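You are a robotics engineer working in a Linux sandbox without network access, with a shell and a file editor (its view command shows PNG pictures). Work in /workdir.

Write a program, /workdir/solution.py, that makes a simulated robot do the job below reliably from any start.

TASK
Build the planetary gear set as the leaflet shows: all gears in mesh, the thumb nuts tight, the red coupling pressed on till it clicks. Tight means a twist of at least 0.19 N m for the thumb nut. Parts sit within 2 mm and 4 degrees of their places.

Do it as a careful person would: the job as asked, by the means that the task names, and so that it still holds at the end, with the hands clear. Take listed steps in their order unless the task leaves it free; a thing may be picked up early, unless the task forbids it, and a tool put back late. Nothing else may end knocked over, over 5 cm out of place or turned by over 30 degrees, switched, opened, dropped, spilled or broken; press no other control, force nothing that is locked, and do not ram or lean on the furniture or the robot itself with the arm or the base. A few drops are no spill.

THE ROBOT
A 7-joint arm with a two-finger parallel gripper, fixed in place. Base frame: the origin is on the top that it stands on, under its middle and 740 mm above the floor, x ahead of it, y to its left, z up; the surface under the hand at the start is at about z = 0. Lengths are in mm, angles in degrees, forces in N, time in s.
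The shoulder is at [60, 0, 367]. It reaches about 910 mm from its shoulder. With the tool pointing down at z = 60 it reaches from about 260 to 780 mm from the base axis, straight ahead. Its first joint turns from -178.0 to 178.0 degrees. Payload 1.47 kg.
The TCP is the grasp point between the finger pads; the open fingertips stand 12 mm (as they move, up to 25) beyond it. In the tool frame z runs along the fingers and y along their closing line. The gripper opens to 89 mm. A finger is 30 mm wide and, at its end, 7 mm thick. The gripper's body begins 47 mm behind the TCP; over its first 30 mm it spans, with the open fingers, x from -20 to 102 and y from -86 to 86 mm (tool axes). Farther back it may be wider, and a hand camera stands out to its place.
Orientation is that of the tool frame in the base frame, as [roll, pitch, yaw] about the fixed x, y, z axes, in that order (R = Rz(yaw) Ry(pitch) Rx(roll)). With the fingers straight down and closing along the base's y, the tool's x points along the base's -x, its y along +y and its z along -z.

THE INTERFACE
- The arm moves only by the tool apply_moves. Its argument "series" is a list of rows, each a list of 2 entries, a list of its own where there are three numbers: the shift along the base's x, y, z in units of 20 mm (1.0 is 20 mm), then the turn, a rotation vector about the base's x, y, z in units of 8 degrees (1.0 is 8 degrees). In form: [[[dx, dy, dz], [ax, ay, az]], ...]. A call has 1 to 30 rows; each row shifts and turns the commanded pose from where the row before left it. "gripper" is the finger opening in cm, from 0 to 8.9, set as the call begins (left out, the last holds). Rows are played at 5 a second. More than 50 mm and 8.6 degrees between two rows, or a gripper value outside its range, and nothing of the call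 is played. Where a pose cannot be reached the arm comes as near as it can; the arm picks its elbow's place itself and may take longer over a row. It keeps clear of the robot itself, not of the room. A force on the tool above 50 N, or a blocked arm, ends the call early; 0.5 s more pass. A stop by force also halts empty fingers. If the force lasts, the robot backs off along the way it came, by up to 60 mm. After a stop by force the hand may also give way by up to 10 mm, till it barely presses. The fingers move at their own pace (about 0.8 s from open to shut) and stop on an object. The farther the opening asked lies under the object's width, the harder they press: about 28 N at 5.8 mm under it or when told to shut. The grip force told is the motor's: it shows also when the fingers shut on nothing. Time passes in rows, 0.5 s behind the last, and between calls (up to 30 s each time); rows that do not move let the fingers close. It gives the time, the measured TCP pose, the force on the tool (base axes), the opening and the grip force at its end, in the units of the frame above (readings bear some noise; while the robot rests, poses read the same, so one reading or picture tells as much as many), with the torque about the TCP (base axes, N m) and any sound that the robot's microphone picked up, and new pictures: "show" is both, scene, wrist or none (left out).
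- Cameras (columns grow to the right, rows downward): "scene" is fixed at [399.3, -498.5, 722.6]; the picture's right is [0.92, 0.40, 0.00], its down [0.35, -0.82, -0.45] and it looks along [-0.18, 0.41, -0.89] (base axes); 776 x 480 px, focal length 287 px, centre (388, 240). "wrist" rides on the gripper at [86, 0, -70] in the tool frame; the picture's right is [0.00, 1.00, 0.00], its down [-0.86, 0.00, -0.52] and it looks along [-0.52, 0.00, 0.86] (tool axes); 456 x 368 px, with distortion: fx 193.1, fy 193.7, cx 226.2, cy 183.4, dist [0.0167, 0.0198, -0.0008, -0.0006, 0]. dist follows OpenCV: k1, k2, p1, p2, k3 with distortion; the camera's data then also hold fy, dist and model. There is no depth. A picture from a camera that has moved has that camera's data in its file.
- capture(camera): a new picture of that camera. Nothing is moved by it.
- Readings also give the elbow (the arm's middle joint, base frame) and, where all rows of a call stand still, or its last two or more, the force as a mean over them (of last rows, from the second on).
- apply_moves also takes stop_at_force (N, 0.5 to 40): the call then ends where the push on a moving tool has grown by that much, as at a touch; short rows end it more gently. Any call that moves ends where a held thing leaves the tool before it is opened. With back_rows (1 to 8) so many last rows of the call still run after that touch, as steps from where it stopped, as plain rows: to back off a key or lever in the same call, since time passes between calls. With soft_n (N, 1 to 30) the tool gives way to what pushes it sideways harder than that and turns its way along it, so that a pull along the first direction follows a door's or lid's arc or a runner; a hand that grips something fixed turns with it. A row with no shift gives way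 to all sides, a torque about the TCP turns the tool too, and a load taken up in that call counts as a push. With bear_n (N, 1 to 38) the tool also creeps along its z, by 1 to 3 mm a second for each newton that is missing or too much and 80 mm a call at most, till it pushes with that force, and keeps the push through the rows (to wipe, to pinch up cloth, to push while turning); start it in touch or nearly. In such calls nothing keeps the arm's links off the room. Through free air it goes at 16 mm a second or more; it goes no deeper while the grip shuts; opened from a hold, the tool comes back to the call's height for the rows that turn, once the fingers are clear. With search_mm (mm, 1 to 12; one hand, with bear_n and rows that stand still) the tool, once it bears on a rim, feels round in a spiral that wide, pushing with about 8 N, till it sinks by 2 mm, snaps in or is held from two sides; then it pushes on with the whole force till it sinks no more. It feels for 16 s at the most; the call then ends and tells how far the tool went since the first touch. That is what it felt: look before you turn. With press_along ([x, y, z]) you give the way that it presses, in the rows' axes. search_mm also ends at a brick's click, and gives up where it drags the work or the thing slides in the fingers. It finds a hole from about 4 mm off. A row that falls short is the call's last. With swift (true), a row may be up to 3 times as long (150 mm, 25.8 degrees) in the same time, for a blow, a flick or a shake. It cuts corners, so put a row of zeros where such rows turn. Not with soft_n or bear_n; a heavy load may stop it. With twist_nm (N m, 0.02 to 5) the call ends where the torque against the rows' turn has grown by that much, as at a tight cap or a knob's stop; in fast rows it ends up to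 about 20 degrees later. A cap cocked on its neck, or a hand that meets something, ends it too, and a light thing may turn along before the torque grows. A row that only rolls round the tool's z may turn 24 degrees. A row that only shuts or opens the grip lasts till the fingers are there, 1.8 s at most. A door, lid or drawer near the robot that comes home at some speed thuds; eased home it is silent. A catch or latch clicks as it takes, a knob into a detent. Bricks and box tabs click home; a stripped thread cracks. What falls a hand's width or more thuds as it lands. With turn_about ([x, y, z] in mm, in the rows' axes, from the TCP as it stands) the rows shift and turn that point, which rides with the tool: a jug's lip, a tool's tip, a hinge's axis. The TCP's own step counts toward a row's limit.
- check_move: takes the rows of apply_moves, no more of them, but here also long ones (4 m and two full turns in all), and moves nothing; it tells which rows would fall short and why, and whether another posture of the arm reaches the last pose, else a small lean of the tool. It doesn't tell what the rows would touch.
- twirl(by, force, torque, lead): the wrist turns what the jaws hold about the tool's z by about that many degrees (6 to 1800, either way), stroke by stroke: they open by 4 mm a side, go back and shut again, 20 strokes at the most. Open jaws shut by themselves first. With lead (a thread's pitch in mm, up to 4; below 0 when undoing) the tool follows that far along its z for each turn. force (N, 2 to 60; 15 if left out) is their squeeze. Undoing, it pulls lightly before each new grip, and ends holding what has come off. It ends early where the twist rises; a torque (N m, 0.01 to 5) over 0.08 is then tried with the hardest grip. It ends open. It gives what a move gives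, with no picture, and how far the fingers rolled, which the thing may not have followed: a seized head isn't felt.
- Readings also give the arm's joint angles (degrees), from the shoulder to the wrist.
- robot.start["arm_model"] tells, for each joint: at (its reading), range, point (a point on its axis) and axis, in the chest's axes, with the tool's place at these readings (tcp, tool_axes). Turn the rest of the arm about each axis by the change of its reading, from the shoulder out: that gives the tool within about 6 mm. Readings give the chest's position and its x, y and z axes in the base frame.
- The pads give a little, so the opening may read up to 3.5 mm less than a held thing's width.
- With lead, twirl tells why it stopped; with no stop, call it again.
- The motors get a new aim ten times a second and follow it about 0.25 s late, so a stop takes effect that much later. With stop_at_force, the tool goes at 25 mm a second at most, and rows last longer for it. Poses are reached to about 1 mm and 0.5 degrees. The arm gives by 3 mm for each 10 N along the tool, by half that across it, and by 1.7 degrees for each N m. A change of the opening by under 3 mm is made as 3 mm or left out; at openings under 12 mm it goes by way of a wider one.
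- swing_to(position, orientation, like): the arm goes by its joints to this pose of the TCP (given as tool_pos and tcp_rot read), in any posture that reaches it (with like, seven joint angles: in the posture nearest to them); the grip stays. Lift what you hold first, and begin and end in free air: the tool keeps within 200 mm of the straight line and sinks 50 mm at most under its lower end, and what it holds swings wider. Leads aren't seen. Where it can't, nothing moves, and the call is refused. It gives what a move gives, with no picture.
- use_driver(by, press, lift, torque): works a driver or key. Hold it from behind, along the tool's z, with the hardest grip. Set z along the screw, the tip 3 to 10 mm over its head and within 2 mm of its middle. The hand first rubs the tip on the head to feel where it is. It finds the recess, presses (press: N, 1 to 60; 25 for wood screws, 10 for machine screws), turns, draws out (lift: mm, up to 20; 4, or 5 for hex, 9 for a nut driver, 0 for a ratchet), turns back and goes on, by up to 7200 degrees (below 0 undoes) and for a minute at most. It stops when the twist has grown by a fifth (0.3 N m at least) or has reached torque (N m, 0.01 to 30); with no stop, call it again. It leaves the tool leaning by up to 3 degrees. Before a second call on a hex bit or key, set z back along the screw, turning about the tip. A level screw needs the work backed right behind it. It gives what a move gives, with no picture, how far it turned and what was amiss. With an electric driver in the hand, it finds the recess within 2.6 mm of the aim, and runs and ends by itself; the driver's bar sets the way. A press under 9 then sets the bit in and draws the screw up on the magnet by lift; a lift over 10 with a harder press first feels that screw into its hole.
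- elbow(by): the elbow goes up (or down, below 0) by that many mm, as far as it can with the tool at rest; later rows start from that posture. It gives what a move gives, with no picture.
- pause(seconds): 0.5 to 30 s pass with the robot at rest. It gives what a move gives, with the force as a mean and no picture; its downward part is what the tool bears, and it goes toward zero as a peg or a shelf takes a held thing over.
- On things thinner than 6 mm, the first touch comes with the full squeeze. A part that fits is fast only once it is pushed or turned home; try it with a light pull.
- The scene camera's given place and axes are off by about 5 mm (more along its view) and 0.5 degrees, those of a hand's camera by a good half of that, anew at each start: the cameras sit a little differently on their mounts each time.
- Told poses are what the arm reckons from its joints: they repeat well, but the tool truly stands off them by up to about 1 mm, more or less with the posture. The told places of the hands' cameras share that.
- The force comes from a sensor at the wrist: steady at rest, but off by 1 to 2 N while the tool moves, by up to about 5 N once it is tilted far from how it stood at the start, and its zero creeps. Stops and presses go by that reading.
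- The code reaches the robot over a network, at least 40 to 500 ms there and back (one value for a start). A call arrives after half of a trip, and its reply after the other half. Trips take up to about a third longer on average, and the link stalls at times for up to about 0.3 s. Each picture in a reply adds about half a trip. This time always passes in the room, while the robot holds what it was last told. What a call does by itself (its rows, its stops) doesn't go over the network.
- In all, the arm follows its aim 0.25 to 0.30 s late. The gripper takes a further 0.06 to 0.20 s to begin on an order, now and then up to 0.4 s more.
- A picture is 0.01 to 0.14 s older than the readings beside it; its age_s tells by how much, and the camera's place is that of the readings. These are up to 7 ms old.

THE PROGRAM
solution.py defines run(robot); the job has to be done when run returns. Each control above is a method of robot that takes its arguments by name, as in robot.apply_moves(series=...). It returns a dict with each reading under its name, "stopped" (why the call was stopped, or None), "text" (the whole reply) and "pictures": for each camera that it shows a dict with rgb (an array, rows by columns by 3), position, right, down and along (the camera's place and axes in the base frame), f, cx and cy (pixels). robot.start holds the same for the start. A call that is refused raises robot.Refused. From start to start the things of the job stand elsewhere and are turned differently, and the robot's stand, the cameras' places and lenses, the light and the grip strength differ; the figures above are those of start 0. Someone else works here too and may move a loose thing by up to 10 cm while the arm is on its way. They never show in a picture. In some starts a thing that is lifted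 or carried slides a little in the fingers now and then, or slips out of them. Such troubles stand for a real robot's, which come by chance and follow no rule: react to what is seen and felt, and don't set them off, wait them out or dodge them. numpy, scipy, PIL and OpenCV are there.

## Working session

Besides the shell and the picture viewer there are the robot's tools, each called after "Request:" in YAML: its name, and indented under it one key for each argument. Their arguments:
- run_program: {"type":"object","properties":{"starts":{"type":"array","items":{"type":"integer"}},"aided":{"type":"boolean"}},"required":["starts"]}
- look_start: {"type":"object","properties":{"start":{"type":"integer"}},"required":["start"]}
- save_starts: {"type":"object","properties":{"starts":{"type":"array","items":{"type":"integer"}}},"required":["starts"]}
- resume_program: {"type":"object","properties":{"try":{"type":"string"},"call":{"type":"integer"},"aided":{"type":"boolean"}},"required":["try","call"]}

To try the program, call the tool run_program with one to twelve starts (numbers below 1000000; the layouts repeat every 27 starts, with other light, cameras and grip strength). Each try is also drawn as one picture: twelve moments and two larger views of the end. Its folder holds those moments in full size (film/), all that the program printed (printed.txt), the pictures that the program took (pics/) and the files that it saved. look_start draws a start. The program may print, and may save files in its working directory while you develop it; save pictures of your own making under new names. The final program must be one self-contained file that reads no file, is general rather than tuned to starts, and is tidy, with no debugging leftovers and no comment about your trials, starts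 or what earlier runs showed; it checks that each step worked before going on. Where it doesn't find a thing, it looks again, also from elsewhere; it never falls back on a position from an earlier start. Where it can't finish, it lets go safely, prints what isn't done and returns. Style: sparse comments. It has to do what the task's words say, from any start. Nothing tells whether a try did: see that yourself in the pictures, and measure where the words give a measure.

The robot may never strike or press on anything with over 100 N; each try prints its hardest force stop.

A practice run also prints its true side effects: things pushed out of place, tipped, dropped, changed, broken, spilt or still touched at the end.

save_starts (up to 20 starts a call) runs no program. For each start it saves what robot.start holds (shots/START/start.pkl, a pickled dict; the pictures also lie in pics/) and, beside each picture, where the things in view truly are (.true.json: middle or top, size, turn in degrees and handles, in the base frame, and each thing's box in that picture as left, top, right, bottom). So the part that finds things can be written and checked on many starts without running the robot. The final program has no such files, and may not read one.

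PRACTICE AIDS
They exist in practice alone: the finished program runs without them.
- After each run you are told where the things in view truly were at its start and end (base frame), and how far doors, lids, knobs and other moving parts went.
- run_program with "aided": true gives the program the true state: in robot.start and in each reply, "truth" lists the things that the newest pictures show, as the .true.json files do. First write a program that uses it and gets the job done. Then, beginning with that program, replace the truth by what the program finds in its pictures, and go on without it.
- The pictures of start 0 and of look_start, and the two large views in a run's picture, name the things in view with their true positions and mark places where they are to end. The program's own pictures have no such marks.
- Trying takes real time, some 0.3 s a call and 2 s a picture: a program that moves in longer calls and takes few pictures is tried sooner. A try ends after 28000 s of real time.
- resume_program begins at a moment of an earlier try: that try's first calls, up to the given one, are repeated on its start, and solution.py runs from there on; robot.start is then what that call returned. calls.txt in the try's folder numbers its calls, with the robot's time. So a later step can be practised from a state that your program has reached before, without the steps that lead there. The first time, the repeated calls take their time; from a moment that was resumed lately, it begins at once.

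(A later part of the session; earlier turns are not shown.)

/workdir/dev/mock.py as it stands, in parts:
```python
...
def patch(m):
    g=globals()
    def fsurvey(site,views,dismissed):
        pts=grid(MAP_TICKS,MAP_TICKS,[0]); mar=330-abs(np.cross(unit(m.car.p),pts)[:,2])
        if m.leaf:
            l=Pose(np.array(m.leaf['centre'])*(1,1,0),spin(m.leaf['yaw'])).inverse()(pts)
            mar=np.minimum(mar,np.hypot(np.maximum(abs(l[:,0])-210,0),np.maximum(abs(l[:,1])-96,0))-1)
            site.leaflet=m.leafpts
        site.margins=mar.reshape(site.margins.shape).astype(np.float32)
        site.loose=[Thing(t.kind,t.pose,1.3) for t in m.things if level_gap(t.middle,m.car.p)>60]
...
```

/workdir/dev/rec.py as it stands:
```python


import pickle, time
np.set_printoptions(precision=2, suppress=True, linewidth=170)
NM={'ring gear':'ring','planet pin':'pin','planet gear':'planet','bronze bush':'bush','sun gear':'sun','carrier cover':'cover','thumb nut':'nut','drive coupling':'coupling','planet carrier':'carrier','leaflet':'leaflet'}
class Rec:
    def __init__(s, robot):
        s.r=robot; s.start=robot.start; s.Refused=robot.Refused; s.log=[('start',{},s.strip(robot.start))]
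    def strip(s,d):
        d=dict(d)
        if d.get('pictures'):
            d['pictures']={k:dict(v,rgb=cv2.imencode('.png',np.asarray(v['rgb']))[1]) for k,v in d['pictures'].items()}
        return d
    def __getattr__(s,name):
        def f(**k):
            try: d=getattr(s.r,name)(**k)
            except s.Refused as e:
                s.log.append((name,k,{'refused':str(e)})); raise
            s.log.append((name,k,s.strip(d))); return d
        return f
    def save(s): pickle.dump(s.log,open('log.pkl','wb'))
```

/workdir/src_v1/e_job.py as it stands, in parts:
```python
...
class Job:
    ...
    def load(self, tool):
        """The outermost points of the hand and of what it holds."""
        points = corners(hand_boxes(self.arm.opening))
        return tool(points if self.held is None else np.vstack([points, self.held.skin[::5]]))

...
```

```bash
cd /workdir && cat src/d_plan.py
```

```text
# ---------------------------------------------------------------- the work place

def hand_boxes(opening):
    """Low and high corners of boxes around the hand, in the tool frame; the six of the fingers first."""
    y, z = opening / 2, tip_reach(opening)
    finger = [(15, y + 7.5, z - 9, z), (15, y + 13.5, z - 38, z - 9), (16, y + 22, z - 55, z - 38)]
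    boxes = [[(-x, min(side * y, side * out), top), (x, max(side * y, side * out), tip)]
             for x, out, top, tip in finger for side in (-1, 1)]
    rest = [(-22, 22, max(y + 47, 64), -85, -30), (-34, 40, 64, -140, -45), (-60, -30, 36, -114, -66),
            (74, 114, 26, -94, -51), (38, 80, 14, -117, -78), (-48, 48, 48, -200, -140),
            (-122, 50, 75, -300, -200)]
    return np.array(boxes + [[(x0, -half, z0), (x1, half, z1)] for x0, x1, half, z0, z1 in rest])


def corners(boxes):
    return np.vstack([grid(*box.T) for box in boxes])


def box_gap(pose, boxes, points):
    """The least distance between boxes and points, up to 25 mm."""
    local, least = (points - pose.p) @ pose.R, 25.0
    for low, high in boxes:
        near = local[(local[:, 2] > low[2] - least) & (local[:, 2] < high[2] + least)]
        if len(near):
            outside = np.maximum(np.maximum(low - near, near - high), 0)
            least = min(least, float(np.sqrt(np.einsum("ij,ij->i", outside, outside).min())))
    return least


def stand_points():
    """The robot's own plate, pedestal and column."""
    plate = PLATE[(PLATE[:, 2] == 100) | (abs(PLATE[:, 0]) > 136) | (abs(PLATE[:, 1] - 42.5) > 170)]
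    angles = np.arange(0, 360, 5.0)
    return np.vstack([plate] + [polar(PEDESTAL, angles, z) for z in range(0, 65, 8)]
                     + [polar(65, angles, z) + (60, 0, 0) for z in range(100, 400, 20)])


def leaflet_points():
    """The leaflet's stand, with its foot along x and its face leaning back along y."""
    points = grid(np.arange(-210, 211, 7.0), np.arange(0, 197, 7.0), np.arange(0, 267, 7.0))
    x, y, z = points.T
    return points[(y > 0.51 * z - 4) & (y < 197 - 0.22 * z) & ((y < 0.51 * z + 3) | (abs(x) == 210))]


# The height of each part's foot: when it is home, where the hand lets go of it,
# up to which it is caught and cannot fall, and just clear of what it fits into.
HEIGHTS = {"ring": (22, 24.8, 29.5, 32), "bush": (7, 7, 13.3, 19), "pin": (5, 5, 13.2, 19),
           "planet": (22, 22, 48, 60), "sun": (13, 13, 21, 32), "cover": (48, 48, 62, 87),
           "nut": (53, 60, 62.5, 70), "coupling": (69.3, 73, 76, 87)}
MAP_TICKS = np.arange(-960, 960, 4.0)
# Ratings of what is seen, and how crisp the edges of a part are from close by if it rests as supposed.
SURE, DOUBTFUL, STRAY = 0.95, 0.62, 0.36
CRISP = {"pin": 0.29, "sun": 0.29, "planet": 0.43}


def seat_spot(kind, index):
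    spots = {"pin": PIN_SPOTS, "planet": PIN_SPOTS, "nut": POST_SPOTS}.get(kind, np.zeros((1, 3)))
    return spots[index] + UP * HEIGHTS[kind][0]


class Site:
    """The bench, the carrier, the parts built onto it (in its frame) and the loose parts."""

    def __init__(self, carrier):
        self.carrier, self.built, self.loose, self.racks, self.dismissed = carrier, [], [], [], []
        self.stand, self.leaflet, self.bumps, self.hints = stand_points(), np.zeros((0, 3)), [], []
        self.margins = np.full((len(MAP_TICKS),) * 2, 99, np.float32)

    def assembly(self, without=None):
        shape = SHAPES["carrier"]
        for part in self.built:
            shape = shape if part is without else shape.plus(part.shape, part.pose)
        return shape

    def seat(self, kind, index=0):
        """Where a part belongs in the carrier's frame; gears are turned so as to mesh."""
        yaw, way = 0.0, bearing(PIN_SPOTS[index])
        if kind in ("planet", "sun"):
            yaw = way + (self.built[0].pose.yaw - way) * TEETH["ring"] / TEETH["planet"]
        if kind == "sun":
            yaw = way + (180 - (yaw - way - 180) * TEETH["planet"]) / TEETH["sun"]
        return Pose(seat_spot(kind, index), spin(yaw))

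    def open_steps(self):
        fitted = lambda kind, index: any(part.kind == kind and level_gap(part.pose.p, seat_spot(kind, index)) < 1
                                         for part in self.built)
        return [step for step in STEPS if not fitted(*step)]

    def doubts(self, thing):
        """How often a part was expected like this and was not there."""
        return sum(other.kind == thing.kind and level_gap(other.middle, thing.middle) < 8
                   and abs(other.pose.lean - thing.pose.lean) < 20 for other in self.dismissed)

    def wanted(self, kind):
        return COUNTS[kind] - sum(part.kind == kind for part in self.built)

    def count(self, kind, least=0.0):
        return sum(thing.kind == kind and thing.score > least for thing in self.loose)

    def things(self):
        """All that is known to be on the bench, in the base frame."""
        built = [Thing(part.kind, self.carrier @ part.pose) for part in self.built]
        return [Thing("carrier", self.carrier)] + built + self.racks + self.loose

    def obstacles(self, without=(), near=None):
        points = np.vstack([self.stand, self.leaflet] + self.bumps
                           + [thing.skin for thing in self.things() if thing not in without])
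        return points if near is None else points[level_gap(points, near) < 400]

    def margin(self, points):
        """How far the points lie inside the bare bench; below zero over its edge or a strange thing."""
        return View.sample(self.margins, (points[..., 1::-1] - MAP_TICKS[0]) / 4)

    def vacant(self, spot, but=None):
        return (all(other is but or level_gap(other.skin, spot).min() > 7 for other in self.loose)
                and (level_gap(self.leaflet, spot) > 14).all())

    def footprint(self, inside, *outsides):
        """Where on the map some points fall best on a strange thing and others on the bench, and how well."""
        def best(centres, yaws):
            share = lambda zone, yaw: ramp(self.margin(centres[:, None] + zone @ spin(yaw).T), -6, 6).mean(1)
            scores = np.array([(1 - share(inside, yaw)) * np.prod([share(zone, yaw) for zone in outsides], 0)
                               for yaw in yaws])
            i, j = np.unravel_index(scores.argmax(), scores.shape)
            return centres[j], yaws[i], scores[i, j]

        centre, yaw, _ = best(unit(self.carrier.p) * 480 + disc(450, 10), np.arange(0, 360, 5.0))
        centre, yaw, score = best(centre + disc(16, 1.5), yaw + np.arange(-5, 5.1, 0.5))
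        return Pose(centre, spin(yaw)), score

    def find_furniture(self, views):
        """Places the leaflet, whose drawings must not be taken for parts, and the rack."""
        row = lambda half, *ys: grid(np.linspace(-half, half, 10), ys, [0])
        pose, score = self.footprint(row(200, 6, 50, 120), row(200, -6, -14), grid([-245, -222, 222, 245], [8], [0]))
        if score > 0.6:
            self.leaflet = pose(leaflet_points() - (0, 5, 0))
            for view in views:
                view.hide(self.leaflet[self.leaflet[:, 2] > 15])
        pose, _ = self.footprint(row(90, -12, 0, 12), row(90, -28), row(90, 28), grid([-110, 110], [-30, 0, 30], [0]))
        shape = SHAPES["rack"]
        pose = edge_search(views, shape, spun(pose, range(-6, 7)), disc(12, 1.5))
        pose = edge_fit(views, shape, pose, freedom(2, 2, yaw=1))
        if edge_scores(views, shape, pose)[0] > 0.4:
            self.racks = [Thing("rack", pose)]

    def survey(self, views):
        """Maps the bare bench and finds the parts that are still wanted."""
        points = grid(MAP_TICKS, MAP_TICKS, [0])
        bare = np.max([view.sample(view.colours[BENCH], view.pixel(points))
                       * (level_gap(points, view.eye) < 2.5 * view.eye[2]) for view in views], 0) > 0.6
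        bare = cv2.morphologyEx(bare.reshape(self.margins.shape).astype(np.uint8), cv2.MORPH_OPEN, np.ones((3, 3)))

        def draw_margins(things):
            known = np.zeros_like(bare)
            for thing in things:
                known[tuple(np.clip((thing.skin[:, :2].T - MAP_TICKS[0] + 2) // 4, 0, len(known) - 1).astype(int))] = 1
            image = cv2.medianBlur(bare | cv2.dilate(known, np.ones((5, 5))), 3)
            self.margins = 4 * (cv2.distanceTransform(image, cv2.DIST_L2, 3)
                                - cv2.distanceTransform(1 - image, cv2.DIST_L2, 3))

        def bench_around(spot, radius):
            return float((self.margin(spot + polar(radius, np.arange(0, 360, 10.0))) > 0).mean())

        def plausible(spot, radius):
            aside = np.cross(unit(self.carrier.p), spot)[2]
            on_carrier = abs(self.carrier.inverse()(spot)[:2]).max() < 72
            return abs(aside) < 420 and not on_carrier and self.vacant(spot) and bench_around(spot, radius + 22) > 0.3

        def missing(kind):
            return self.count(kind) < self.wanted(kind)

        self.loose = []
        draw_margins([Thing("carrier", self.carrier)])
        self.find_furniture(views)
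        for least in (SURE, DOUBTFUL):
            draw_margins(self.things())
            found = [thing for kind in filter(missing, COUNTS)
                     for thing in detect(views, kind, unit(self.carrier.p) * 500, plausible)]
            for thing in found:
                reach = level_gap(thing.skin, thing.middle).max()
                hemmed = max(0.8 - bench_around(thing.middle, reach + 10), 0)
                thing.score -= 0.05 + hemmed if thing.lying else hemmed * (least < SURE)
                thing.score -= 0.3 * self.doubts(thing)
            for thing in sorted(found, key=lambda thing: -thing.score):
                if thing.score > least and missing(thing.kind) and self.vacant(thing.middle):
                    self.loose.append(thing)
        self.hints = sorted((thing for thing in found if self.vacant(thing.middle)), key=lambda thing: -thing.score)
        draw_margins(self.things())


# ---------------------------------------------------------------- planning

# Where a part can be gripped from the sides, best first: the width, and from where to where along its axis.
BARRELS = {"ring": [(15.7, 0, 14)], "bush": [(24, 7.5, 14.4), (18, 0, 7.5)], "pin": [(12, 17, 48), (20, 9, 16.2)],
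           "planet": [(22, 14, 24.6), (42, 0, 14)], "sun": [(12, 25, 67.5), (34, 10, 24)], "cover": [(30, 6, 17.6)],
           "nut": [(25, 13, 23.4), (14, 0, 12)], "coupling": [(28, 0, 19.6)]}
# Where it can be gripped by two flat faces: their radius and their heights.
FACES = {"bush": [(9, 0, 15)], "pin": [(4.5, 0, 50)], "planet": [(11, 0, 25), (20, 0, 14)],
         "sun": [(4.5, 0, 69), (16, 10, 24)], "cover": [(45, 0, 6)], "nut": [(7, 0, 24)], "coupling": [(13, 0, 26)]}
# How far above its foot the fingertips have to stay while it is fitted.
CLEAR = {"ring": 0.7, "bush": 8.5, "pin": 33, "planet": 15.4, "sun": 37, "cover": 9.6, "nut": 9, "coupling": 5}
# From what lean it still falls upright.
TIPPING = {"bush": 20, "planet": 25, "cover": 40, "nut": 10, "coupling": 25}
RING_WALL = 56.8
# The cost of a hold that can slide a part but not lift it.
SLIDING = 1000
TURNS = np.array([spin(angle) for angle in range(0, 360, 10)])


@dataclass
class Hold:
    """A part's attitude in the tool frame, with the places that its foot can have there."""
    width: float
    R: np.ndarray
    feet: np.ndarray
    costs: np.ndarray


@dataclass
class Grasp:
    tool: Pose
    hover: Pose
    held: Pose
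    width: float
    opening: float
    cost: float


def hand_bottom(attitude, opening):
    """The height of the hand's lowest point from the TCP, with a margin for its body."""
    heights = corners(hand_boxes(opening)) @ attitude[2]
    return min(heights[:16].min(), heights[16:].min() - 3)


def hand_gaps(boxes, points, feet, most):
    """The distance between boxes and points that are given from a part's foot, for each place of that foot."""
    least = np.full(len(feet), most)
    for low, high in boxes:
        near = points[((points > low - most - feet.max(0)) & (points < high + most - feet.min(0))).all(1)]
        squares = 0
        for k in range(3):
            values, index = np.unique(feet[:, k], return_inverse=True)
            local = (near[:, k] + values[:, None]).astype(np.float32)
            squares = squares + (np.maximum(np.maximum(low[k] - local, local - high[k]), 0) ** 2)[index]
        least = np.minimum(least, np.sqrt(squares.min(1, initial=most ** 2)))
    return least


def let_down(R, lean):
    """The hand's attitude that gives a lean to a part whose attitude in the tool frame is R."""
    axis = FINGERS_DOWN @ R[:, 2]
    way = int(abs(axis[1]) > 0.7)
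    attitude = turn(polar(wrap(lean - np.degrees(np.arctan2(axis[way], axis[2]))), 90 * way + 90)) @ FINGERS_DOWN
    return attitude if lean else turn(np.degrees(np.cross(attitude @ R[:, 2], UP))) @ attitude


def let_go_costs(kind, R, width, feet):
    """For each lean at which a held part can be let go, the cost of that and of what it settles into."""
    leans = {lean: 0.6 * lean + 6 * bool(lean) for lean in range(0, TIPPING.get(kind, 0) + 1, 5)}
    leans.update({lean: max(40 + 0.5 * lean, 1.3 * lean - 32) for lean, _ in RESTS[kind] if lean})
    leans.update({100: 95} if 90 in leans else {})
    for lean in {*leans, *(-lean for lean in leans)}:
        attitude = let_down(R, lean)
        tilt = Pose(0, -attitude).lean
        if tilt < 66:
            fall = feet @ attitude[2] + (SHAPES[kind].skin @ (attitude @ R)[2]).min() - hand_bottom(attitude, width + 6)
            most, spare = (7, 0) if lean or kind in TIPPING else (0, 0.15 * tilt)
            costs = leans[abs(lean)] + 0.1 * tilt + 0.5 * max(tilt - 45, 0) + 3 * np.maximum(fall + spare, 0)
            yield lean, np.where(fall < most, costs, np.inf)


def contacts(kind):
    """Ways to put a part between the pads: width, attitude in the tool frame, middle points of contact and cost."""
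    for rank, (width, first, last) in enumerate(BARRELS[kind]):
        for swivel, side in product(range(-180, 180, 5), (RING_WALL, -RING_WALL) if kind == "ring" else (0,)):
            yield width, FINGERS_DOWN @ turn([0, swivel, 0]), grid([0], [side], np.arange(first, last, 0.5)), 8 * rank
    for (radius, first, last), side in product(FACES.get(kind, ()), (90, -90)):
        yield last - first, turn([side, 0, 0]), disc(radius, 2) + UP * (first + last) / 2, 25


@cache
def holds(kind):
    """All holds that bite well enough and from which the part can be set down."""
    found, skin = [], SHAPES[kind].skin
    for width, R, spots, cost in contacts(kind):
        reach, centre = tip_reach(width), spots.mean(0)
        span = np.linalg.norm(spots - centre, axis=1).max()
        xs, depths = np.arange(-60, 61, 2.5), centre[2] - CLEAR[kind] + np.arange(-60, 60) * 1.3
        feet = grid(xs[abs(xs) < span + 13], [0], reach - depths[(depths > -span) & (depths < 24)]) - R @ centre
        x, _, z = np.moveaxis(spots @ R.T + feet[:, None], -1, 0)
        bitten = (abs(x) < 13.5) & (z < reach + 0.01) & (z > reach - 32)
        bite = np.minimum(bitten.sum(1) / 2, 30)
        x, depth = ((bitten * each).sum(1) / np.maximum(bitten.sum(1), 1) for each in (x, reach - z))
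        tips = hand_bottom(R.T, width) - feet @ R[:, 2]
        fits = (R[2, 2] < -0.93) & (tips > CLEAR[kind] - 0.1) & (cost == 0)
        # Held near the pads' edge, the bush gets past the posts.
        aside = 10 * (kind == "bush") * fits
        costs = (cost + 15 * ~fits + 2.5 * np.maximum(12 - bite, 0) - 0.2 * bite + 0.3 * abs(x - aside)
                 + 2 * np.maximum(abs(x) - 10, 0) + 2 * np.maximum(6 - depth, 0) - 0.02 * depth
                 + SLIDING * (kind == "ring") * ((R[2, 2] > -0.999) | (bite < 10.5)))
        costs += np.min([each for _, each in let_go_costs(kind, R, width, feet)] + [np.inf + 0 * costs], 0)
        good = np.isfinite(costs) & (bite >= 5) & (depth > 2)
        if good.any() and kind != "ring":
            good[good] = hand_gaps(hand_boxes(width + 1.6), skin @ R.T, feet[good], 1.0) > 0.5
        if good.any():
            found.append(Hold(width, R, feet[good], costs[good]))
    return found


class Planner:
    def __init__(self, arm, site):
        self.arm, self.site = arm, site

    def reach_cost(self, tool):
        spare, roll = self.arm.spare_reach(tool), abs(wrap(heading_of(tool) - self.arm.azimuth(tool.p)))
        if not 8 < spare < 488 or roll > 145:
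            return np.inf
        sideways = np.cross(polar(1, self.arm.azimuth(tool.p)), tool.axis)[2]
        return 0.5 * max(30 - spare, 0) + 0.3 * max(spare - 440, 0) + 0.06 * roll + 15 * abs(sideways)

    def room_cost(self, tools, opening, obstacles):
        boxes = hand_boxes(opening)
        gap = min(box_gap(tool, boxes, obstacles) for tool in tools)
        if gap < 1:
            return np.inf
        points = tools[0](corners(boxes))
        overhang = np.maximum(8 - self.site.margin(points) - 0.4 * points[:, 2], 0)
        return 3 * max(8 - gap, 0) + min(1.5 * overhang[:48].max(), 30) + min(0.3 * overhang[48:].max(), 25)

    def attitudes(self, thing):
        """The holds on a part with the hand's attitudes for them and their least costs, cheapest first."""
        axis = thing.pose.axis
        frames = tilting(axis) @ spin(bearing(axis) if thing.lying else self.arm.azimuth(thing.middle)) @ TURNS
        options = []
        for hold in holds(thing.kind):
            hands = frames @ hold.R.T
            tilts, slants = np.degrees(np.arccos(np.clip(-hands[:, 2, 2], -1, 1))), abs(hands[:, 2, 1])
            steady = (hands * self.arm.pose.R).sum((1, 2)) > 2.989
            costs = 0.25 * tilts + 4 * (tilts > 2) + 40 * slants - 4 * steady
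            options += [(costs[k] + hold.costs.min(), costs[k], hold, hands[k]) for k in np.flatnonzero(tilts < 63)]
        return sorted(options, key=lambda option: option[0])

    def grasps(self, thing, without=(), count=6, bound=SLIDING / 2):
        """The best few grasps that are in reach and clear of everything else."""
        obstacles, foot, found = self.site.obstacles([thing, *without], thing.middle), thing.pose.p, []
        close = obstacles[(level_gap(obstacles, thing.middle) < thing.shape.radius + 45) & (obstacles[:, 2] < 100)]
        top = max(thing.skin[:, 2].max(), close[:, 2].max(initial=0) * thing.stray)
        for least, cost, hold, R in self.attitudes(thing):
            if least > bound:
                break
            costs = hold.costs + cost + self.reach_cost(Pose(foot - R @ hold.feet[hold.costs.argmin()], R))
            good = (costs < bound) & (foot[2] - hold.feet @ R[2] + hand_bottom(R, hold.width) > 0.5)
            if not good.any():
                continue
            fingers = np.vstack([hand_boxes(hold.width + extra)[:4] for extra in (0, 4)])
            gaps = hand_gaps(fingers, (close - foot) @ R, hold.feet[good], 5.0)
            best = np.argmin(costs[good] - 3 * gaps + 1e6 * (gaps < 1))
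            if gaps[best] < 1:
                continue
            held = Pose(hold.feet[good][best], hold.R)
            tool = Pose(foot - R @ held.p, R)
            back = -tool.axis * max(top + 14 - tool([0, 0, 25])[2], 30) / -tool.axis[2]
            path = [tool.moved(back * share) for share in (0, 0.25, 0.5, 1)]
            path += [path[3].moved(UP * z) for z in (30, 60) if self.arm.radius(tool.p) < 330]
            cost, extra = min((self.room_cost(path, hold.width + extra, obstacles) + cost, extra)
                              for extra, cost in ((14, 0), (7, 8), (4, 25)))
            cost += costs[good][best]
            if cost < bound and np.isfinite(self.reach_cost(path[3])):
                found.append(Grasp(tool, path[3], held, hold.width, hold.width + extra, cost))
                found = sorted(found, key=lambda grasp: grasp.cost)[:count]
                bound = found[-1].cost if len(found) == count else bound
        return found

    def lookouts(self, spot):
        """Free poses of the hand from which its camera sees a spot from five well spread directions."""
        obstacles, options = self.site.obstacles(near=spot), []
        floor = max(obstacles[(level_gap(obstacles, spot) < 60) & (obstacles[:, 2] < 99), 2].max(initial=0) + 25, 75)
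        boxes = hand_boxes(89)
        for roll, tilt, distance in product(range(-135, 136, 45), range(-30, 46, 15), (70, 95, 125, 160)):
            tool = hand_pose(spot, self.arm.azimuth(spot) + roll, tilt)
            tool = tool.moved(-tool.R @ (30, 0, distance))
            way, points = unit(tool([86, 0, -70]) - spot), tool(corners(boxes))
            cost = 0.3 * self.reach_cost(tool) + 0.15 * distance + 0.1 * abs(tilt) + 200 * max(0.8 - way[2], 0)
            cost += 0.3 * max((30 - self.site.margin(points) - 0.4 * points[:, 2]).max(), 0)
            if np.isfinite(cost) and points[:, 2].min() > floor and box_gap(tool, boxes, obstacles) > 15:
                options.append((tool, way, cost))
        chosen = []
        apart = lambda way: min([40] + [np.degrees(np.arccos(min(way @ other, 1))) for _, other, _ in chosen])
        while options and len(chosen) < 5:
            chosen.append(options.pop(int(np.argmax([apart(way) - cost for _, way, cost in options]))))
        return sorted((tool for tool, _, _ in chosen), key=lambda tool: wrap(heading_of(tool) - self.arm.azimuth(spot)))

    def fitting(self, held, width, seat):
        """The best pose of the hand for putting the held part onto its seat, as a turn about the seat's axis."""
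        if held.pose.lean < 158:
            return None
        step = PERIODS[held.kind] if held.kind in ("planet", "sun", "cover") else 4
        obstacles, best = self.site.obstacles(near=seat.p), (np.inf, None)
        lift = UP * (4 if held.kind == "ring" else 0.5)
        for angle in np.arange(0, 360, step):
            tool = spun(seat, [angle])[0] @ held.pose.inverse()
            cost = self.reach_cost(tool) + 0.02 * np.linalg.norm(turn_between(tool.R, self.arm.pose.R))
            if cost < best[0]:
                tools = [tool.moved(lift + UP * height) for height in (0, 4, 12)]
                cost += self.room_cost(tools, width + 6, obstacles) + self.room_cost(tools[1:], width + 6, obstacles)
                best = min(best, (cost, angle), key=lambda pair: pair[0])
        return best[1]

    @staticmethod
    def rest_pose(held, width, lean, spot, heading):
        """The hand's pose that sets the held part on a spot with a given lean."""
        tool = Pose(np.zeros(3), spin(heading) @ let_down(held.pose.R, lean))
        part = Thing(held.kind, tool @ held.pose)
        return tool.moved((spot - part.middle) * (1, 1, 0) - UP * min(part.skin[:, 2].min(), hand_bottom(tool.R, width)))

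    def resting_place(self, held, width, shunned, reachable):
        """The lean, a bare spot away from a shunned one, and the hand's heading for setting a part down."""
        arm, obstacles, centre = self.arm, self.site.obstacles(), self.site.carrier.p
        spots = np.vstack([polar(radius, arm.azimuth(centre) + np.arange(-45, 46, 3.0)) for radius in range(310, 660, 20)])
        spots += arm.shoulder * (1, 1, 0)
        low = obstacles[obstacles[:, 2] < 70][::3]
        room = np.minimum(self.site.margin(spots), [level_gap(low, spot).min() for spot in spots])
        costs = 0.03 * level_gap(spots, centre) + 0.02 * level_gap(spots, arm.pose.p)
        costs += 60 * (level_gap(spots, arm.pose.p) < 50)
        if shunned is not None:
            costs += np.maximum(250 - level_gap(spots, shunned), 0)
        leans = sorted(let_go_costs(held.kind, held.pose.R, width, held.pose.p[None]), key=lambda option: option[1][0])
        best, place, tries = np.inf, None, 0
        for lean, (extra,) in leans:
            # A part that does not end upright has to lie so that the next grasp can raise it.
            lying = abs(lean) > 60
            spare = room - max(held.shape.radius, held.shape.height / 2 * lying)
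            options = [(extra + costs[k] + 0.8 * max(45 - spare[k], 0), k, roll)
                       for k in np.flatnonzero(spare > 10) for roll in range(-135, 136, 27)]
            for cost, k, roll in sorted(options, key=lambda option: option[0] + 60 * lying * RANDOM.random()):
                if cost >= best or (place and tries > 40):
                    continue
                option = (lean, spots[k], arm.azimuth(spots[k]) + roll)
                tool = self.rest_pose(held, width, *option)
                cost += self.reach_cost(tool)
                cost += self.room_cost([tool], width + 12, obstacles) if cost < best else 0
                if cost < best and lying:
                    tries += 1
                    again = self.grasps(Thing(held.kind, tool @ held.pose).settled(), count=1, bound=min(best - cost, 250))
                    cost += again[0].cost if again else 250
                if cost < best and reachable(tool):
                    best, place = cost, option
        if place is None:
            raise Trouble(f"there is no free spot for the {held.kind}")
        return place

    def nudge(self, thing):
        """A pose of the shut fingers on top of a part, and a shift that draws it out of its corner."""
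        obstacles, skin, middle = self.site.obstacles([thing], thing.middle), thing.skin, thing.middle
        obstacles = obstacles[(level_gap(obstacles, middle) < 90) | (obstacles[:, 2] > 45)]
        walls, tools = obstacles[obstacles[:, 2] > skin[:, 2].min() + 3], []
        for roll, x, y in product(range(-135, 136, 15), (-12, 0, 12), (-6, 0, 6)):
            tool = hand_pose(middle, self.arm.azimuth(middle) + roll)
            tool = tool.moved(tool.R @ (x, y, 0))
            under = skin[(abs(tool.inverse()(skin)[:, :2]) < (14, 8)).all(1), 2]
            if len(under) and np.isfinite(self.reach_cost(tool)):
                tool.p[2] = under.max() + tip_reach(5)
                tools.append((0.5 * np.hypot(x, y) + self.room_cost([tool], 5, obstacles), tool))
        tools = [pair for pair in sorted(tools, key=lambda pair: pair[0]) if np.isfinite(pair[0])][:30]
        roomy = lambda shift: level_gap(walls, middle + shift).min(initial=60) + 8 * RANDOM.random()
        for shift in sorted(polar(22, np.arange(0, 360, 20)), key=roomy, reverse=True):
            for _, tool in tools:
                if np.isfinite(self.room_cost([tool.moved(shift * k / 3) for k in (1, 2, 3)], 5, obstacles)):
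                    return tool, shift
        return None

    def drag(self, ring):
        """A short way along which the ring can slide into easy reach."""
        obstacles, options = self.site.obstacles([ring], ring.middle), []
        for angle, length in product(range(0, 360, 15), range(25, 130, 10)):
            shift = polar(length, angle)
            way = ring.middle + np.linspace(0.2, 1, 5)[:, None] * shift
            gap = min(self.site.margin(way).min(), min(level_gap(obstacles, spot).min() for spot in way)) - 65
            if 240 < self.arm.radius(way[-1]) < 745 and gap > 2:
                options.append((0.2 * length + max(20 - gap, 0), shift))
        return min(options, key=lambda option: option[0])[1] if options else None
```

```bash
cd /workdir && sed -i 's/def fsurvey(site,views,dismissed)/def fsurvey(site,views)/' dev/mock.py && dev/build.sh && python3 dev/lint.py; cat dev/build.sh; time python3 dev/mock.py 0 20 22 10 2>&1 | tail -40
```

```text
long lines 5
#!/bin/bash
# dev/build.sh [final]
cd /workdir; cat src/a_geom.py src/b_vision.py src/c_arm.py src/d_plan.py src/e_job.py > solution.py
[ "$1" = final ] || cat dev/rec.py dev/aid.py >> solution.py
python3 -c "import solution"
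== 0 14
Traceback (most recent call last):
  File "/workdir/dev/mock.py", line 137, in <module>
    print('==',n,len(m.things)); run(m)
                                 ~~~^^^
  File "<string>", line 2123, in run
  File "<string>", line 2117, in build
  File "<string>", line 2088, in step
KeyError: 'clock'
real	0m0.547s
user	0m0.727s
sys	0m0.027s
```

```bash
cd /workdir && cat src/a_geom.py src/c_arm.py
```

```text
"""Builds the planetary gear set in the leaflet's order. Units: mm, degrees, N."""
from dataclasses import dataclass, field
from functools import cache, cached_property
from itertools import product

import cv2
import numpy as np
from scipy.spatial.transform import Rotation

RANDOM = np.random.default_rng(0)
EYE3 = np.eye(3)
UP = EYE3[2]


class Trouble(Exception):
    """A step did not work out."""


class Slip(Trouble):
    """A part has left the fingers."""


# ---------------------------------------------------------------- geometry

def turn(vector):
    return Rotation.from_rotvec(np.radians(vector)).as_matrix()


def turn_between(a, b):
    return np.degrees(Rotation.from_matrix(b @ a.T).as_rotvec())


def spin(angle):
    return turn([0, 0, angle])


def wrap(angle, period=360.0):
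    return (angle + period / 2) % period - period / 2


def bearing(v):
    return float(np.degrees(np.arctan2(v[1], v[0])))


def polar(radius, angle, z=0.0):
    a = np.radians(angle)
    return np.stack(np.broadcast_arrays(radius * np.cos(a), radius * np.sin(a), z), -1)


def unit(v):
    return v / (np.linalg.norm(v, axis=-1, keepdims=True) + 1e-12)


def level_gap(a, b):
    return np.linalg.norm((np.asarray(a) - b)[..., :2], axis=-1)


def ramp(x, zero, one):
    return np.clip((x - zero) / (one - zero), 0, 1).astype(np.float32)


def grid(*axes):
    return np.stack(np.meshgrid(*axes, indexing="ij"), -1).reshape(-1, len(axes)).astype(float)


def disc(radius, step):
    ticks = np.arange(-(radius // step), radius // step + 1) * step
    points = grid(ticks, ticks, [0])
    return points[np.linalg.norm(points, axis=1) <= radius + 1e-6]


def tilting(axis):
    """The shortest turn from upright to an axis."""
    return spin(bearing(axis)) @ turn([0, np.degrees(np.arccos(np.clip(axis[2], -1, 1))), 0]) @ spin(-bearing(axis))


def spread(rows, count):
    return rows[np.linspace(0, len(rows) - 1, count).astype(int)]


@dataclass
class Pose:
    p: np.ndarray
    R: np.ndarray = field(default_factory=lambda: EYE3)

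    def __call__(self, points):
        return np.asarray(points, float) @ self.R.T + self.p

    def __matmul__(self, other):
        return Pose(self(other.p), self.R @ other.R)

    def inverse(self):
        return Pose(-self.p @ self.R, self.R.T)

    def moved(self, shift=0.0, rotation=(0, 0, 0)):
        return Pose(self.p + shift, turn(rotation) @ self.R)

    @property
    def axis(self):
        return self.R[:, 2]

    @property
    def yaw(self):
        return bearing(self.R[:, 1]) - 90

    @property
    def lean(self):
        return float(np.degrees(np.arccos(np.clip(self.R[2, 2], -1, 1))))


# ---------------------------------------------------------------- the parts

STEEL, DARK, GOLD, BRONZE, RED, BLUE, BENCH = range(7)
FLOOR_Z, SEAT_Z, POST_Z, STUD_Z = 14.0, 21.5, 47.0, 65.0
# The robot's own pedestal (radius) and the plate on it.
PEDESTAL = 110.0
PLATE = grid(np.linspace(-137, 137, 35), np.linspace(-128, 213, 43), [65, 82, 100])
PIN_SPOTS = polar(33.75, np.array([90.0, 210.0, 330.0]))
POST_SPOTS = polar(36.0, np.array([30.0, 150.0, 270.0]))
TEETH = {"ring": 42, "planet": 15, "sun": 12}


def circle(radius, z, at=(0, 0, 0)):
    """Edge samples: rows of point and tangent."""
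    angles = np.linspace(0, 360, int(np.clip(radius * 3, 20, 72)), endpoint=False)
    return np.hstack([polar(radius, angles, z) + at, polar(1.0, angles + 90)])


def flanks(count, z, profile):
    """Edge samples on tooth flanks; the profile lists radius and half width."""
    profile = np.array(profile, float)
    one = np.c_[(profile[1:] + profile[:-1]) / 2, np.full(len(profile) - 1, z),
                unit(np.diff(profile, axis=0)), np.zeros(len(profile) - 1)]
    tooth = np.vstack([one, one * [1, -1, 1, 1, -1, 1]]).reshape(-1, 3)
    return np.vstack([(tooth @ spin(360 * k / count).T).reshape(-1, 6) for k in range(count)])


def rectangle(x, y, z, corner):
    """Edge samples on a rectangle, from its half sizes."""
    sides = [np.array([[a, along, z, 0, 1, 0] for along in np.linspace(corner - b, b - corner, b // 5)])
             for a, b in ((x, y), (y, x)) * 2]
    return np.vstack([(side.reshape(-1, 3) @ spin(90 * k).T).reshape(-1, 6) for k, side in enumerate(sides)])


class Shape:
    """Upright cylinders (x, y, radius, bottom, top, bore, colour, smooth), sharp edges,
    edges that show only from below, and other shapes that stand in front."""

    def __init__(self, solids, edges, under=(), screens=()):
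        self.solids = np.array(solids, float).reshape(-1, 8)
        self.edges, self.under, self.screens = np.vstack(edges), under, screens
        self.radius = float((np.hypot(*self.solids[:, :2].T) + self.solids[:, 2]).max())
        self.height = float(self.solids[:, 4].max())

    def plus(self, other, pose):
        solids = other.solids.copy()
        solids[:, :2] = pose(solids[:, :3] * [1, 1, 0])[:, :2]
        solids[:, 3:5] += pose.p[2]
        edges = np.hstack([pose(other.edges[:, :3]), other.edges[:, 3:] @ pose.R.T])
        return Shape(np.vstack([self.solids, solids]), [self.edges, edges])

    def behind(self, other, pose):
        """This shape, partly hidden by another whose own edges do not count."""
        return Shape(self.solids, [self.edges], self.under, [*self.screens, (other, pose)])

    def cast(self, eye, rays):
        """First hit of each ray: how far along it, which solid, and the normal there."""
        x, y, radius, bottom, top, bore = self.solids.T[:6, :, None]
        ox, oy = eye[0] - x, eye[1] - y
        dx, dy, dz = rays.T
        dz = np.where(abs(dz) < 1e-9, 1e-9, dz)
        a, b = dx * dx + dy * dy + 1e-12, ox * dx + oy * dy

        def crossing(r):
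            square_root = np.sqrt(np.maximum(b * b - a * (ox * ox + oy * oy - r * r), 0))
            return (-b - square_root) / a, (-b + square_root) / a

        (near, far), (bore_near, bore_far) = crossing(radius), crossing(bore)
        low, high = (bottom - eye[2]) / dz, (top - eye[2]) / dz
        cap = np.minimum(low, high)
        enter, leave = np.maximum(near, cap), np.minimum(far, np.maximum(low, high))
        inside = (bore_near < enter) & (enter < bore_far)
        enter = np.where(inside, bore_far, enter)
        enter = np.where(enter < leave, enter, np.inf)
        which, each = enter.argmin(0), np.arange(len(rays))
        depth = enter[which, each]
        t = np.where(np.isfinite(depth), depth, 0)
        normal = unit(np.c_[ox[which, 0] + t * dx, oy[which, 0] + t * dy, 0 * t])
        on_cap = depth == cap[which, each]
        normal[on_cap] = -np.sign(dz[on_cap, None]) * UP
        normal[inside[which, each]] = 0
        return depth, which, normal

    def outline(self, eye):
        """The edges and flank contours that an eye (in the shape's frame) sees."""
        rows = [self.edges] + [edges for edges in self.under if eye[2] < edges[0, 2]]
        for x, y, radius, bottom, top, _, _, smooth in self.solids:
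            away = eye[:2] - (x, y)
            if smooth and np.hypot(*away) > 1.5 * radius:
                half = np.degrees(np.arccos(radius / np.hypot(*away)))
                steep = np.hypot(*away) / np.linalg.norm([*away, eye[2] - top])
                heights = np.linspace(bottom, top, int((top - bottom) * steep / 1.5) + 2)[1:-1]
                for side in (-half, half):
                    points = polar(radius, bearing(away) + side, heights) + (x, y, 0)
                    rows.append(np.hstack([points, np.tile(UP, (len(points), 1))]))
        rows = np.vstack(rows)
        rays = rows[:, :3] - eye
        depths = [self.cast(eye, rays)[0]]
        depths += [other.cast(pose.inverse()(eye), rays @ pose.R)[0] for other, pose in self.screens]
        return rows[np.min(depths, 0) > 1 - 0.8 / np.linalg.norm(rays, axis=1)]

    @cached_property
    def skin(self):
        """Points spread over the surface."""
        points = [self.edges[:, :3]]
        for x, y, radius, bottom, top, bore in self.solids[:, :6]:
            inner = bore if bore > 20 else 0
            rounds = [(radius, z) for z in np.linspace(bottom, top, int((top - bottom) / 4) + 2)]
            rounds += [(r, z) for r in np.arange(inner, radius, 6) for z in (bottom, top)]
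            points += [polar(r, np.linspace(0, 360, int(np.clip(r * 3, 1, 90)), endpoint=False), z) + (x, y, 0)
                       for r, z in rounds]
        return np.vstack(points)


def turned(steps, bore=0.0, edges=(), under=(), bevel=0.0):
    """A round part from its steps (radius, bottom, top, colour, smooth); its foot may have a bevel."""
    rims = [circle(r, max(z, bevel)) for r, bottom, top, _, smooth in steps if smooth for z in (bottom, top)]
    return Shape([(0, 0, r, bottom, top, bore, colour, smooth)
                  for r, bottom, top, colour, smooth in steps], rims + list(edges), under)


PLANET_TOOTH = [(16.2, 1.9), (18.6, 1.6), (21, 0.5)]
SUN_TOOTH = [(12.4, 1.9), (14.8, 1.7), (17.2, 0.5)]
SHAPES = {
    "ring": turned([(64.8, 0, 14, DARK, 1)], 55.5, [flanks(42, 14, [(51, 3.0), (55, 0.9)])]),
    "bush": turned([(8.9, 0, 7.5, BRONZE, 1), (12, 7.5, 14.4, BRONZE, 1)], 6,
                   [circle(4.6, 13.5)], [circle(4.6, 0)], 1.2),
    "pin": turned([(4.6, 0, 9, STEEL, 0), (10, 9, 16.2, STEEL, 1), (6, 16.2, 48, STEEL, 1),
                   (4.4, 48, 50, STEEL, 0)], 0, [circle(4.2, 50)]),
    "planet": turned([(17.5, 0, 14, STEEL, 0), (11, 14, 24.6, STEEL, 1)], 7,
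                     [circle(6, 23.8), flanks(15, 14, PLANET_TOOTH)], [circle(6, 0), flanks(15, 0, PLANET_TOOTH)]),
    "sun": turned([(4.5, 0, 10, STEEL, 0), (14.5, 10, 24, DARK, 0), (6, 24, 67.5, STEEL, 1),
                   (4.6, 67.5, 69, STEEL, 0)], 0, [flanks(12, 24, SUN_TOOTH)], [flanks(12, 10, SUN_TOOTH)]),
    "cover": turned([(45.6, 0, 6, BLUE, 1), (15, 6, 17.6, BLUE, 1)], 7,
                    [circle(6.1, 16.8)] + [circle(6.4, 6, at) for at in PIN_SPOTS]
                    + [circle(3.5, 6, at) for at in POST_SPOTS]),
    "nut": turned([(7, 0, 13, GOLD, 1), (12.4, 13, 23.4, GOLD, 1)], 4, [circle(2.6, 22.5)], [circle(2.8, 0)], 0.8),
    "coupling": turned([(14, 0, 19.8, RED, 1), (7, 19.8, 25.5, RED, 0)], bevel=1),
    "carrier": Shape(
        [(0, 0, 72, 0, FLOOR_Z, 0, DARK, 0), (0, 0, 70, FLOOR_Z, SEAT_Z, 57, DARK, 0),
         (0, 0, 70, SEAT_Z, 25.5, 66.5, DARK, 0)]
        + [(*at[:2], 7.9, FLOOR_Z, POST_Z, 0, DARK, 1) for at in POST_SPOTS]
        + [(*at[:2], 3, POST_Z, STUD_Z, 0, STEEL, 0) for at in POST_SPOTS],
        [rectangle(72, 72, FLOOR_Z, 14), circle(9.05, FLOOR_Z), circle(57, SEAT_Z)]
        + [circle(4.87, FLOOR_Z, at) for at in PIN_SPOTS]
        + [circle(7.7, POST_Z, at) for at in POST_SPOTS]),
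    "rack": Shape([(x, 0, 19.5, 0, 14, 0, STEEL, 0) for x in range(-75, 76, 15)], [rectangle(95, 20, 14, 1)]),
}
COUNTS = {"ring": 1, "bush": 1, "pin": 3, "planet": 3, "sun": 1, "cover": 1, "nut": 3, "coupling": 1}
STEPS = [(kind, index) for kind, count in COUNTS.items() for index in range(count)]
# The turn after which a part looks the same.
PERIODS = {"ring": 360 / 42, "planet": 24.0, "sun": 30.0, "cover": 120.0, "carrier": 360.0}
# How a part can rest on the bench: the lean of its axis and the height of its foot's middle.
RESTS = {"ring": [(0, 0)], "cover": [(0, 0)], "bush": [(0, 0), (180, 15), (90, 12), (70, 8.5)],
         "pin": [(0, 0), (97, 11.5)], "planet": [(0, 0), (180, 25), (90, 21), (130, 24)],
         "sun": [(0, 0), (0, 5), (104, 22.3)], "nut": [(0, 0), (180, 24), (90, 12.5), (68, 6.5)],
         "coupling": [(0, 0), (180, 26), (90, 14)]}


@dataclass(eq=False)
class Thing:
    kind: str
    pose: Pose
    score: float = 0.0
    stray: bool = False

    @property
    def shape(self):
        return SHAPES[self.kind]

    @property
    def middle(self):
        return self.pose([0, 0, min(self.shape.height / 2, 25)])

    @property
    def upright(self):
        return self.pose.lean < 30

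    @property
    def lying(self):
        return 30 <= self.pose.lean < 160

    @property
    def skin(self):
        return self.pose(self.shape.skin)

    def gaps(self, points):
        """The distances of points from the cylinder around the part."""
        local, half = self.pose.inverse()(points), self.shape.height / 2
        beside = np.hypot(*local[:, :2].T) - np.hypot(*self.shape.skin[:, :2].T).max()
        return np.hypot(np.maximum(beside, 0), np.maximum(abs(local[:, 2] - half) - half, 0))

    def settled(self):
        """The part after it has tipped over its lowest point into the nearest rest."""
        lean, foot = min(RESTS[self.kind], key=lambda rest: abs(rest[0] - self.pose.lean))
        pivot = self.skin[self.skin[:, 2].argmin()]
        tipping = turn(polar(lean - self.pose.lean, bearing(self.pose.axis) + 90))
        pose = Pose(pivot, tipping) @ self.pose.moved(-pivot)
        return Thing(self.kind, Pose(pose.p * (1, 1, 0) + UP * foot, pose.R), 1.2)


# ---------------------------------------------------------------- the arm

FINGERS_DOWN = np.diag([1.0, -1.0, -1.0])
STILL = [[0, 0, 0], [0, 0, 0]]


def hand_pose(p, heading, tilt=0.0):
    """Fingers down, the camera toward the heading, the fingertips tilted toward it."""
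    return Pose(np.array(p, float), spin(heading) @ turn([0, -tilt, 0]) @ FINGERS_DOWN)


def heading_of(pose):
    return bearing(pose.R[:, 1]) + 90


def line(a, b, step=40.0, angle=8.0):
    shift, rotation = b.p - a.p, turn_between(a.R, b.R)
    count = int(max(np.linalg.norm(shift) / step, np.linalg.norm(rotation) / angle)) + 1
    return [a.moved(shift * k / count, rotation * k / count) for k in range(1, count + 1)]


class Arm:
    def __init__(self, robot):
        self.robot, self.mount, self.heard = robot, np.zeros(6), ""
        self.note(robot.start)
        model = robot.start["arm_model"]
        chest = Pose(np.array(robot.start["chest position"]), np.array(robot.start["chest axes"]).T)
        self.links = (chest(model["point"]), np.array(model["axis"]) @ chest.R.T, np.array(model["at"]))
        self.link_tool = Pose(chest(model["tcp"]), self.pose.R)
        self.limits = np.array(model["range"])
        self.shoulder = self.links[0][1]

    def note(self, reply):
        rotation = Rotation.from_euler("xyz", reply["tcp_rot"], degrees=True).as_matrix()
        self.pose = Pose(np.array(reply["tool_pos"], float), rotation)
        self.force, self.moment = np.array(reply["wrist_force"]), np.array(reply["moment"])
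        self.joints, self.opening = np.array(reply["joint angles"]), reply["opening"]
        self.stopped, self.reply = reply["stopped"], reply
        self.heard += str(reply.get("heard", ""))

    def call(self, name, **arguments):
        try:
            self.note(getattr(self.robot, name)(**arguments))
        except self.robot.Refused as refusal:
            raise Trouble(f"{name} was refused: {refusal}") from refusal

    def azimuth(self, p):
        return bearing(p - self.shoulder)

    def radius(self, p):
        return float(level_gap(p, self.shoulder))

    def spare_reach(self, pose):
        """How much farther the arm could stretch toward this pose."""
        wrist = pose.inverse()(self.shoulder) + (0, 0, 246.8)
        return 648.5 - float(np.hypot(wrist[2], np.hypot(*wrist[:2]) - 76))

    def plain_posture(self, pose):
        """Joint angles for a pose, with the elbow straight above the line to the hand."""
        azimuth = self.azimuth(pose.p)
        q = np.array([azimuth, 20, 0, 110, 0, 50, wrap(azimuth - heading_of(pose))])
        for _ in range(80):
            frame, points, axes = Pose(np.zeros(3)), [], []
            for point, axis, angle in zip(*self.links[:2], q - self.links[2]):
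                points.append(frame(point))
                axes.append(frame.R @ axis)
                rotation = turn(axis * angle)
                frame = frame @ Pose(point - rotation @ point, rotation)
            tool = frame @ self.link_tool
            error = np.r_[pose.p - tool.p, 300 * np.radians(turn_between(tool.R, pose.R))]
            if np.linalg.norm(error) < 0.1:
                break
            slopes = np.vstack([np.cross(axes, tool.p - points).T, 300 * np.array(axes).T])
            slopes[:, 2] = 0
            step = np.degrees(slopes.T @ np.linalg.solve(slopes @ slopes.T + 25 * np.eye(6), error))
            q = np.clip(q + step * min(1, 15 / abs(step).max()), *self.limits.T)
        return q

    def swing(self, pose):
        angles = Rotation.from_matrix(pose.R).as_euler("xyz", degrees=True)
        self.call("swing_to", position=pose.p.tolist(), orientation=angles.tolist(),
                  like=self.plain_posture(pose).tolist())

    def arc(self, a, b, step=45.0):
        """Poses from a to b that go round the base and keep the last joint in its range."""
        def parts(pose):
            azimuth, heading = self.azimuth(pose.p), heading_of(pose)
            return (np.array([self.radius(pose.p), azimuth, pose.p[2], wrap(heading - azimuth)]),
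                    spin(-heading) @ pose.R)

        (first, tilted), (last, tilt) = parts(a), parts(b)
        rotation = turn_between(tilted, tilt)

        def between(share):
            radius, azimuth, z, roll = first + (last - first) * share
            return Pose(polar(radius, azimuth, z) + self.shoulder * (1, 1, 0),
                        spin(azimuth + roll) @ turn(rotation * share) @ tilted)

        fine = [between(share) for share in np.linspace(0, 1, 9)]
        count = int(8 * max(max(np.linalg.norm(v.p - u.p) / step, np.linalg.norm(turn_between(u.R, v.R)) / 8.2)
                            for u, v in zip(fine, fine[1:]))) + 1
        return [between(k / count) for k in range(1, count + 1)]

    def rows(self, poses):
        return [[((b.p - a.p) / 20).tolist(), (turn_between(a.R, b.R) / 8).tolist()]
                for a, b in zip([self.pose] + poses, poses)]

    def can_follow(self, poses):
        rows = self.rows(poses[::-1][::len(poses) // 25 + 1][::-1])
        return "every row is in reach" in self.robot.check_move(series=rows)["text"]

    def follow(self, poses, **options):
        """Plays a path; tells whether it ran to its end."""
        rows = self.rows([pose for a, b in zip([self.pose] + poses, poses) for pose in line(a, b, 48, 8.4)])
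        for first in range(0, len(rows), 30):
            self.call("apply_moves", series=rows[first:first + 30], **options)
            if self.stopped:
                return False
        return True

    def move(self, pose, step=40.0, **options):
        return self.follow(line(self.pose, pose, step), **options)

    def settle(self, pose, within=0.5):
        for _ in range(3):
            there = (np.linalg.norm(pose.p - self.pose.p) < within
                     and np.linalg.norm(turn_between(self.pose.R, pose.R)) < 0.5)
            if there or not self.move(pose, stop_at_force=10):
                break

    def roll(self, angle, step=22.0, after=0, **options):
        """Turns the upright hand on the spot, after so many rows of rest."""
        count = int(abs(angle) / step) + 1
        row = [[0, 0, 0], [0, 0, angle / count / 8]]
        self.call("apply_moves", series=[STILL] * after + [row] * count, **options)

    def wait(self, rows=1, **options):
        self.call("apply_moves", series=[STILL] * rows, **options)

    def grip(self, opening):
        self.wait(gripper=float(np.clip(opening / 10, 0, 8.9)))

    def look(self):
        self.wait(show="wrist")
        return View(self.reply["pictures"]["wrist"], self.mount, self.pose, self.opening)
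```

```bash
cd /workdir && grep -n "def reply" -A8 dev/mock.py; python3 - <<'E'
import pickle
l=pickle.load(open('runs/019_start38/log.pkl','rb'))
print(l[5][2].keys())
E
```

```text
29:    def reply(s,stopped=None):
30-        s.calls+=1; s.clock+=0.8
31-        return dict(tool_pos=s.pose.p.tolist(),tcp_rot=Rotation.from_matrix(s.pose.R).as_euler('xyz',degrees=True).tolist(),wrist_force=[0,0,0],moment=[0,0,s.mom],opening=s.op,stopped=stopped,text='',heard=s.snap,**{'joint angles':[0]*7},pictures=s.start['pictures'])
32-    def support(s,t):
33-        loc=s.car.inverse()@t.pose
34-        if np.hypot(*loc.p[:2])<60: return t.pose.p[2]-HEIGHTS[t.kind][1]
35-        return t.skin[:,2].min()
36-    def apply_moves(s,series,gripper=None,stop_at_force=None,show=None,**k):
37-        assert 1<=len(series)<=30
dict_keys(['stopped', 'text', 'clock', 'tool_pos', 'tcp_rot', 'wrist_force', 'moment', 'opening', 'grip_force', 'joint angles', 'elbow', "joints allow a turn about the tool's z of", 'chest position', 'chest axes', 'truth', 'pictures'])
```

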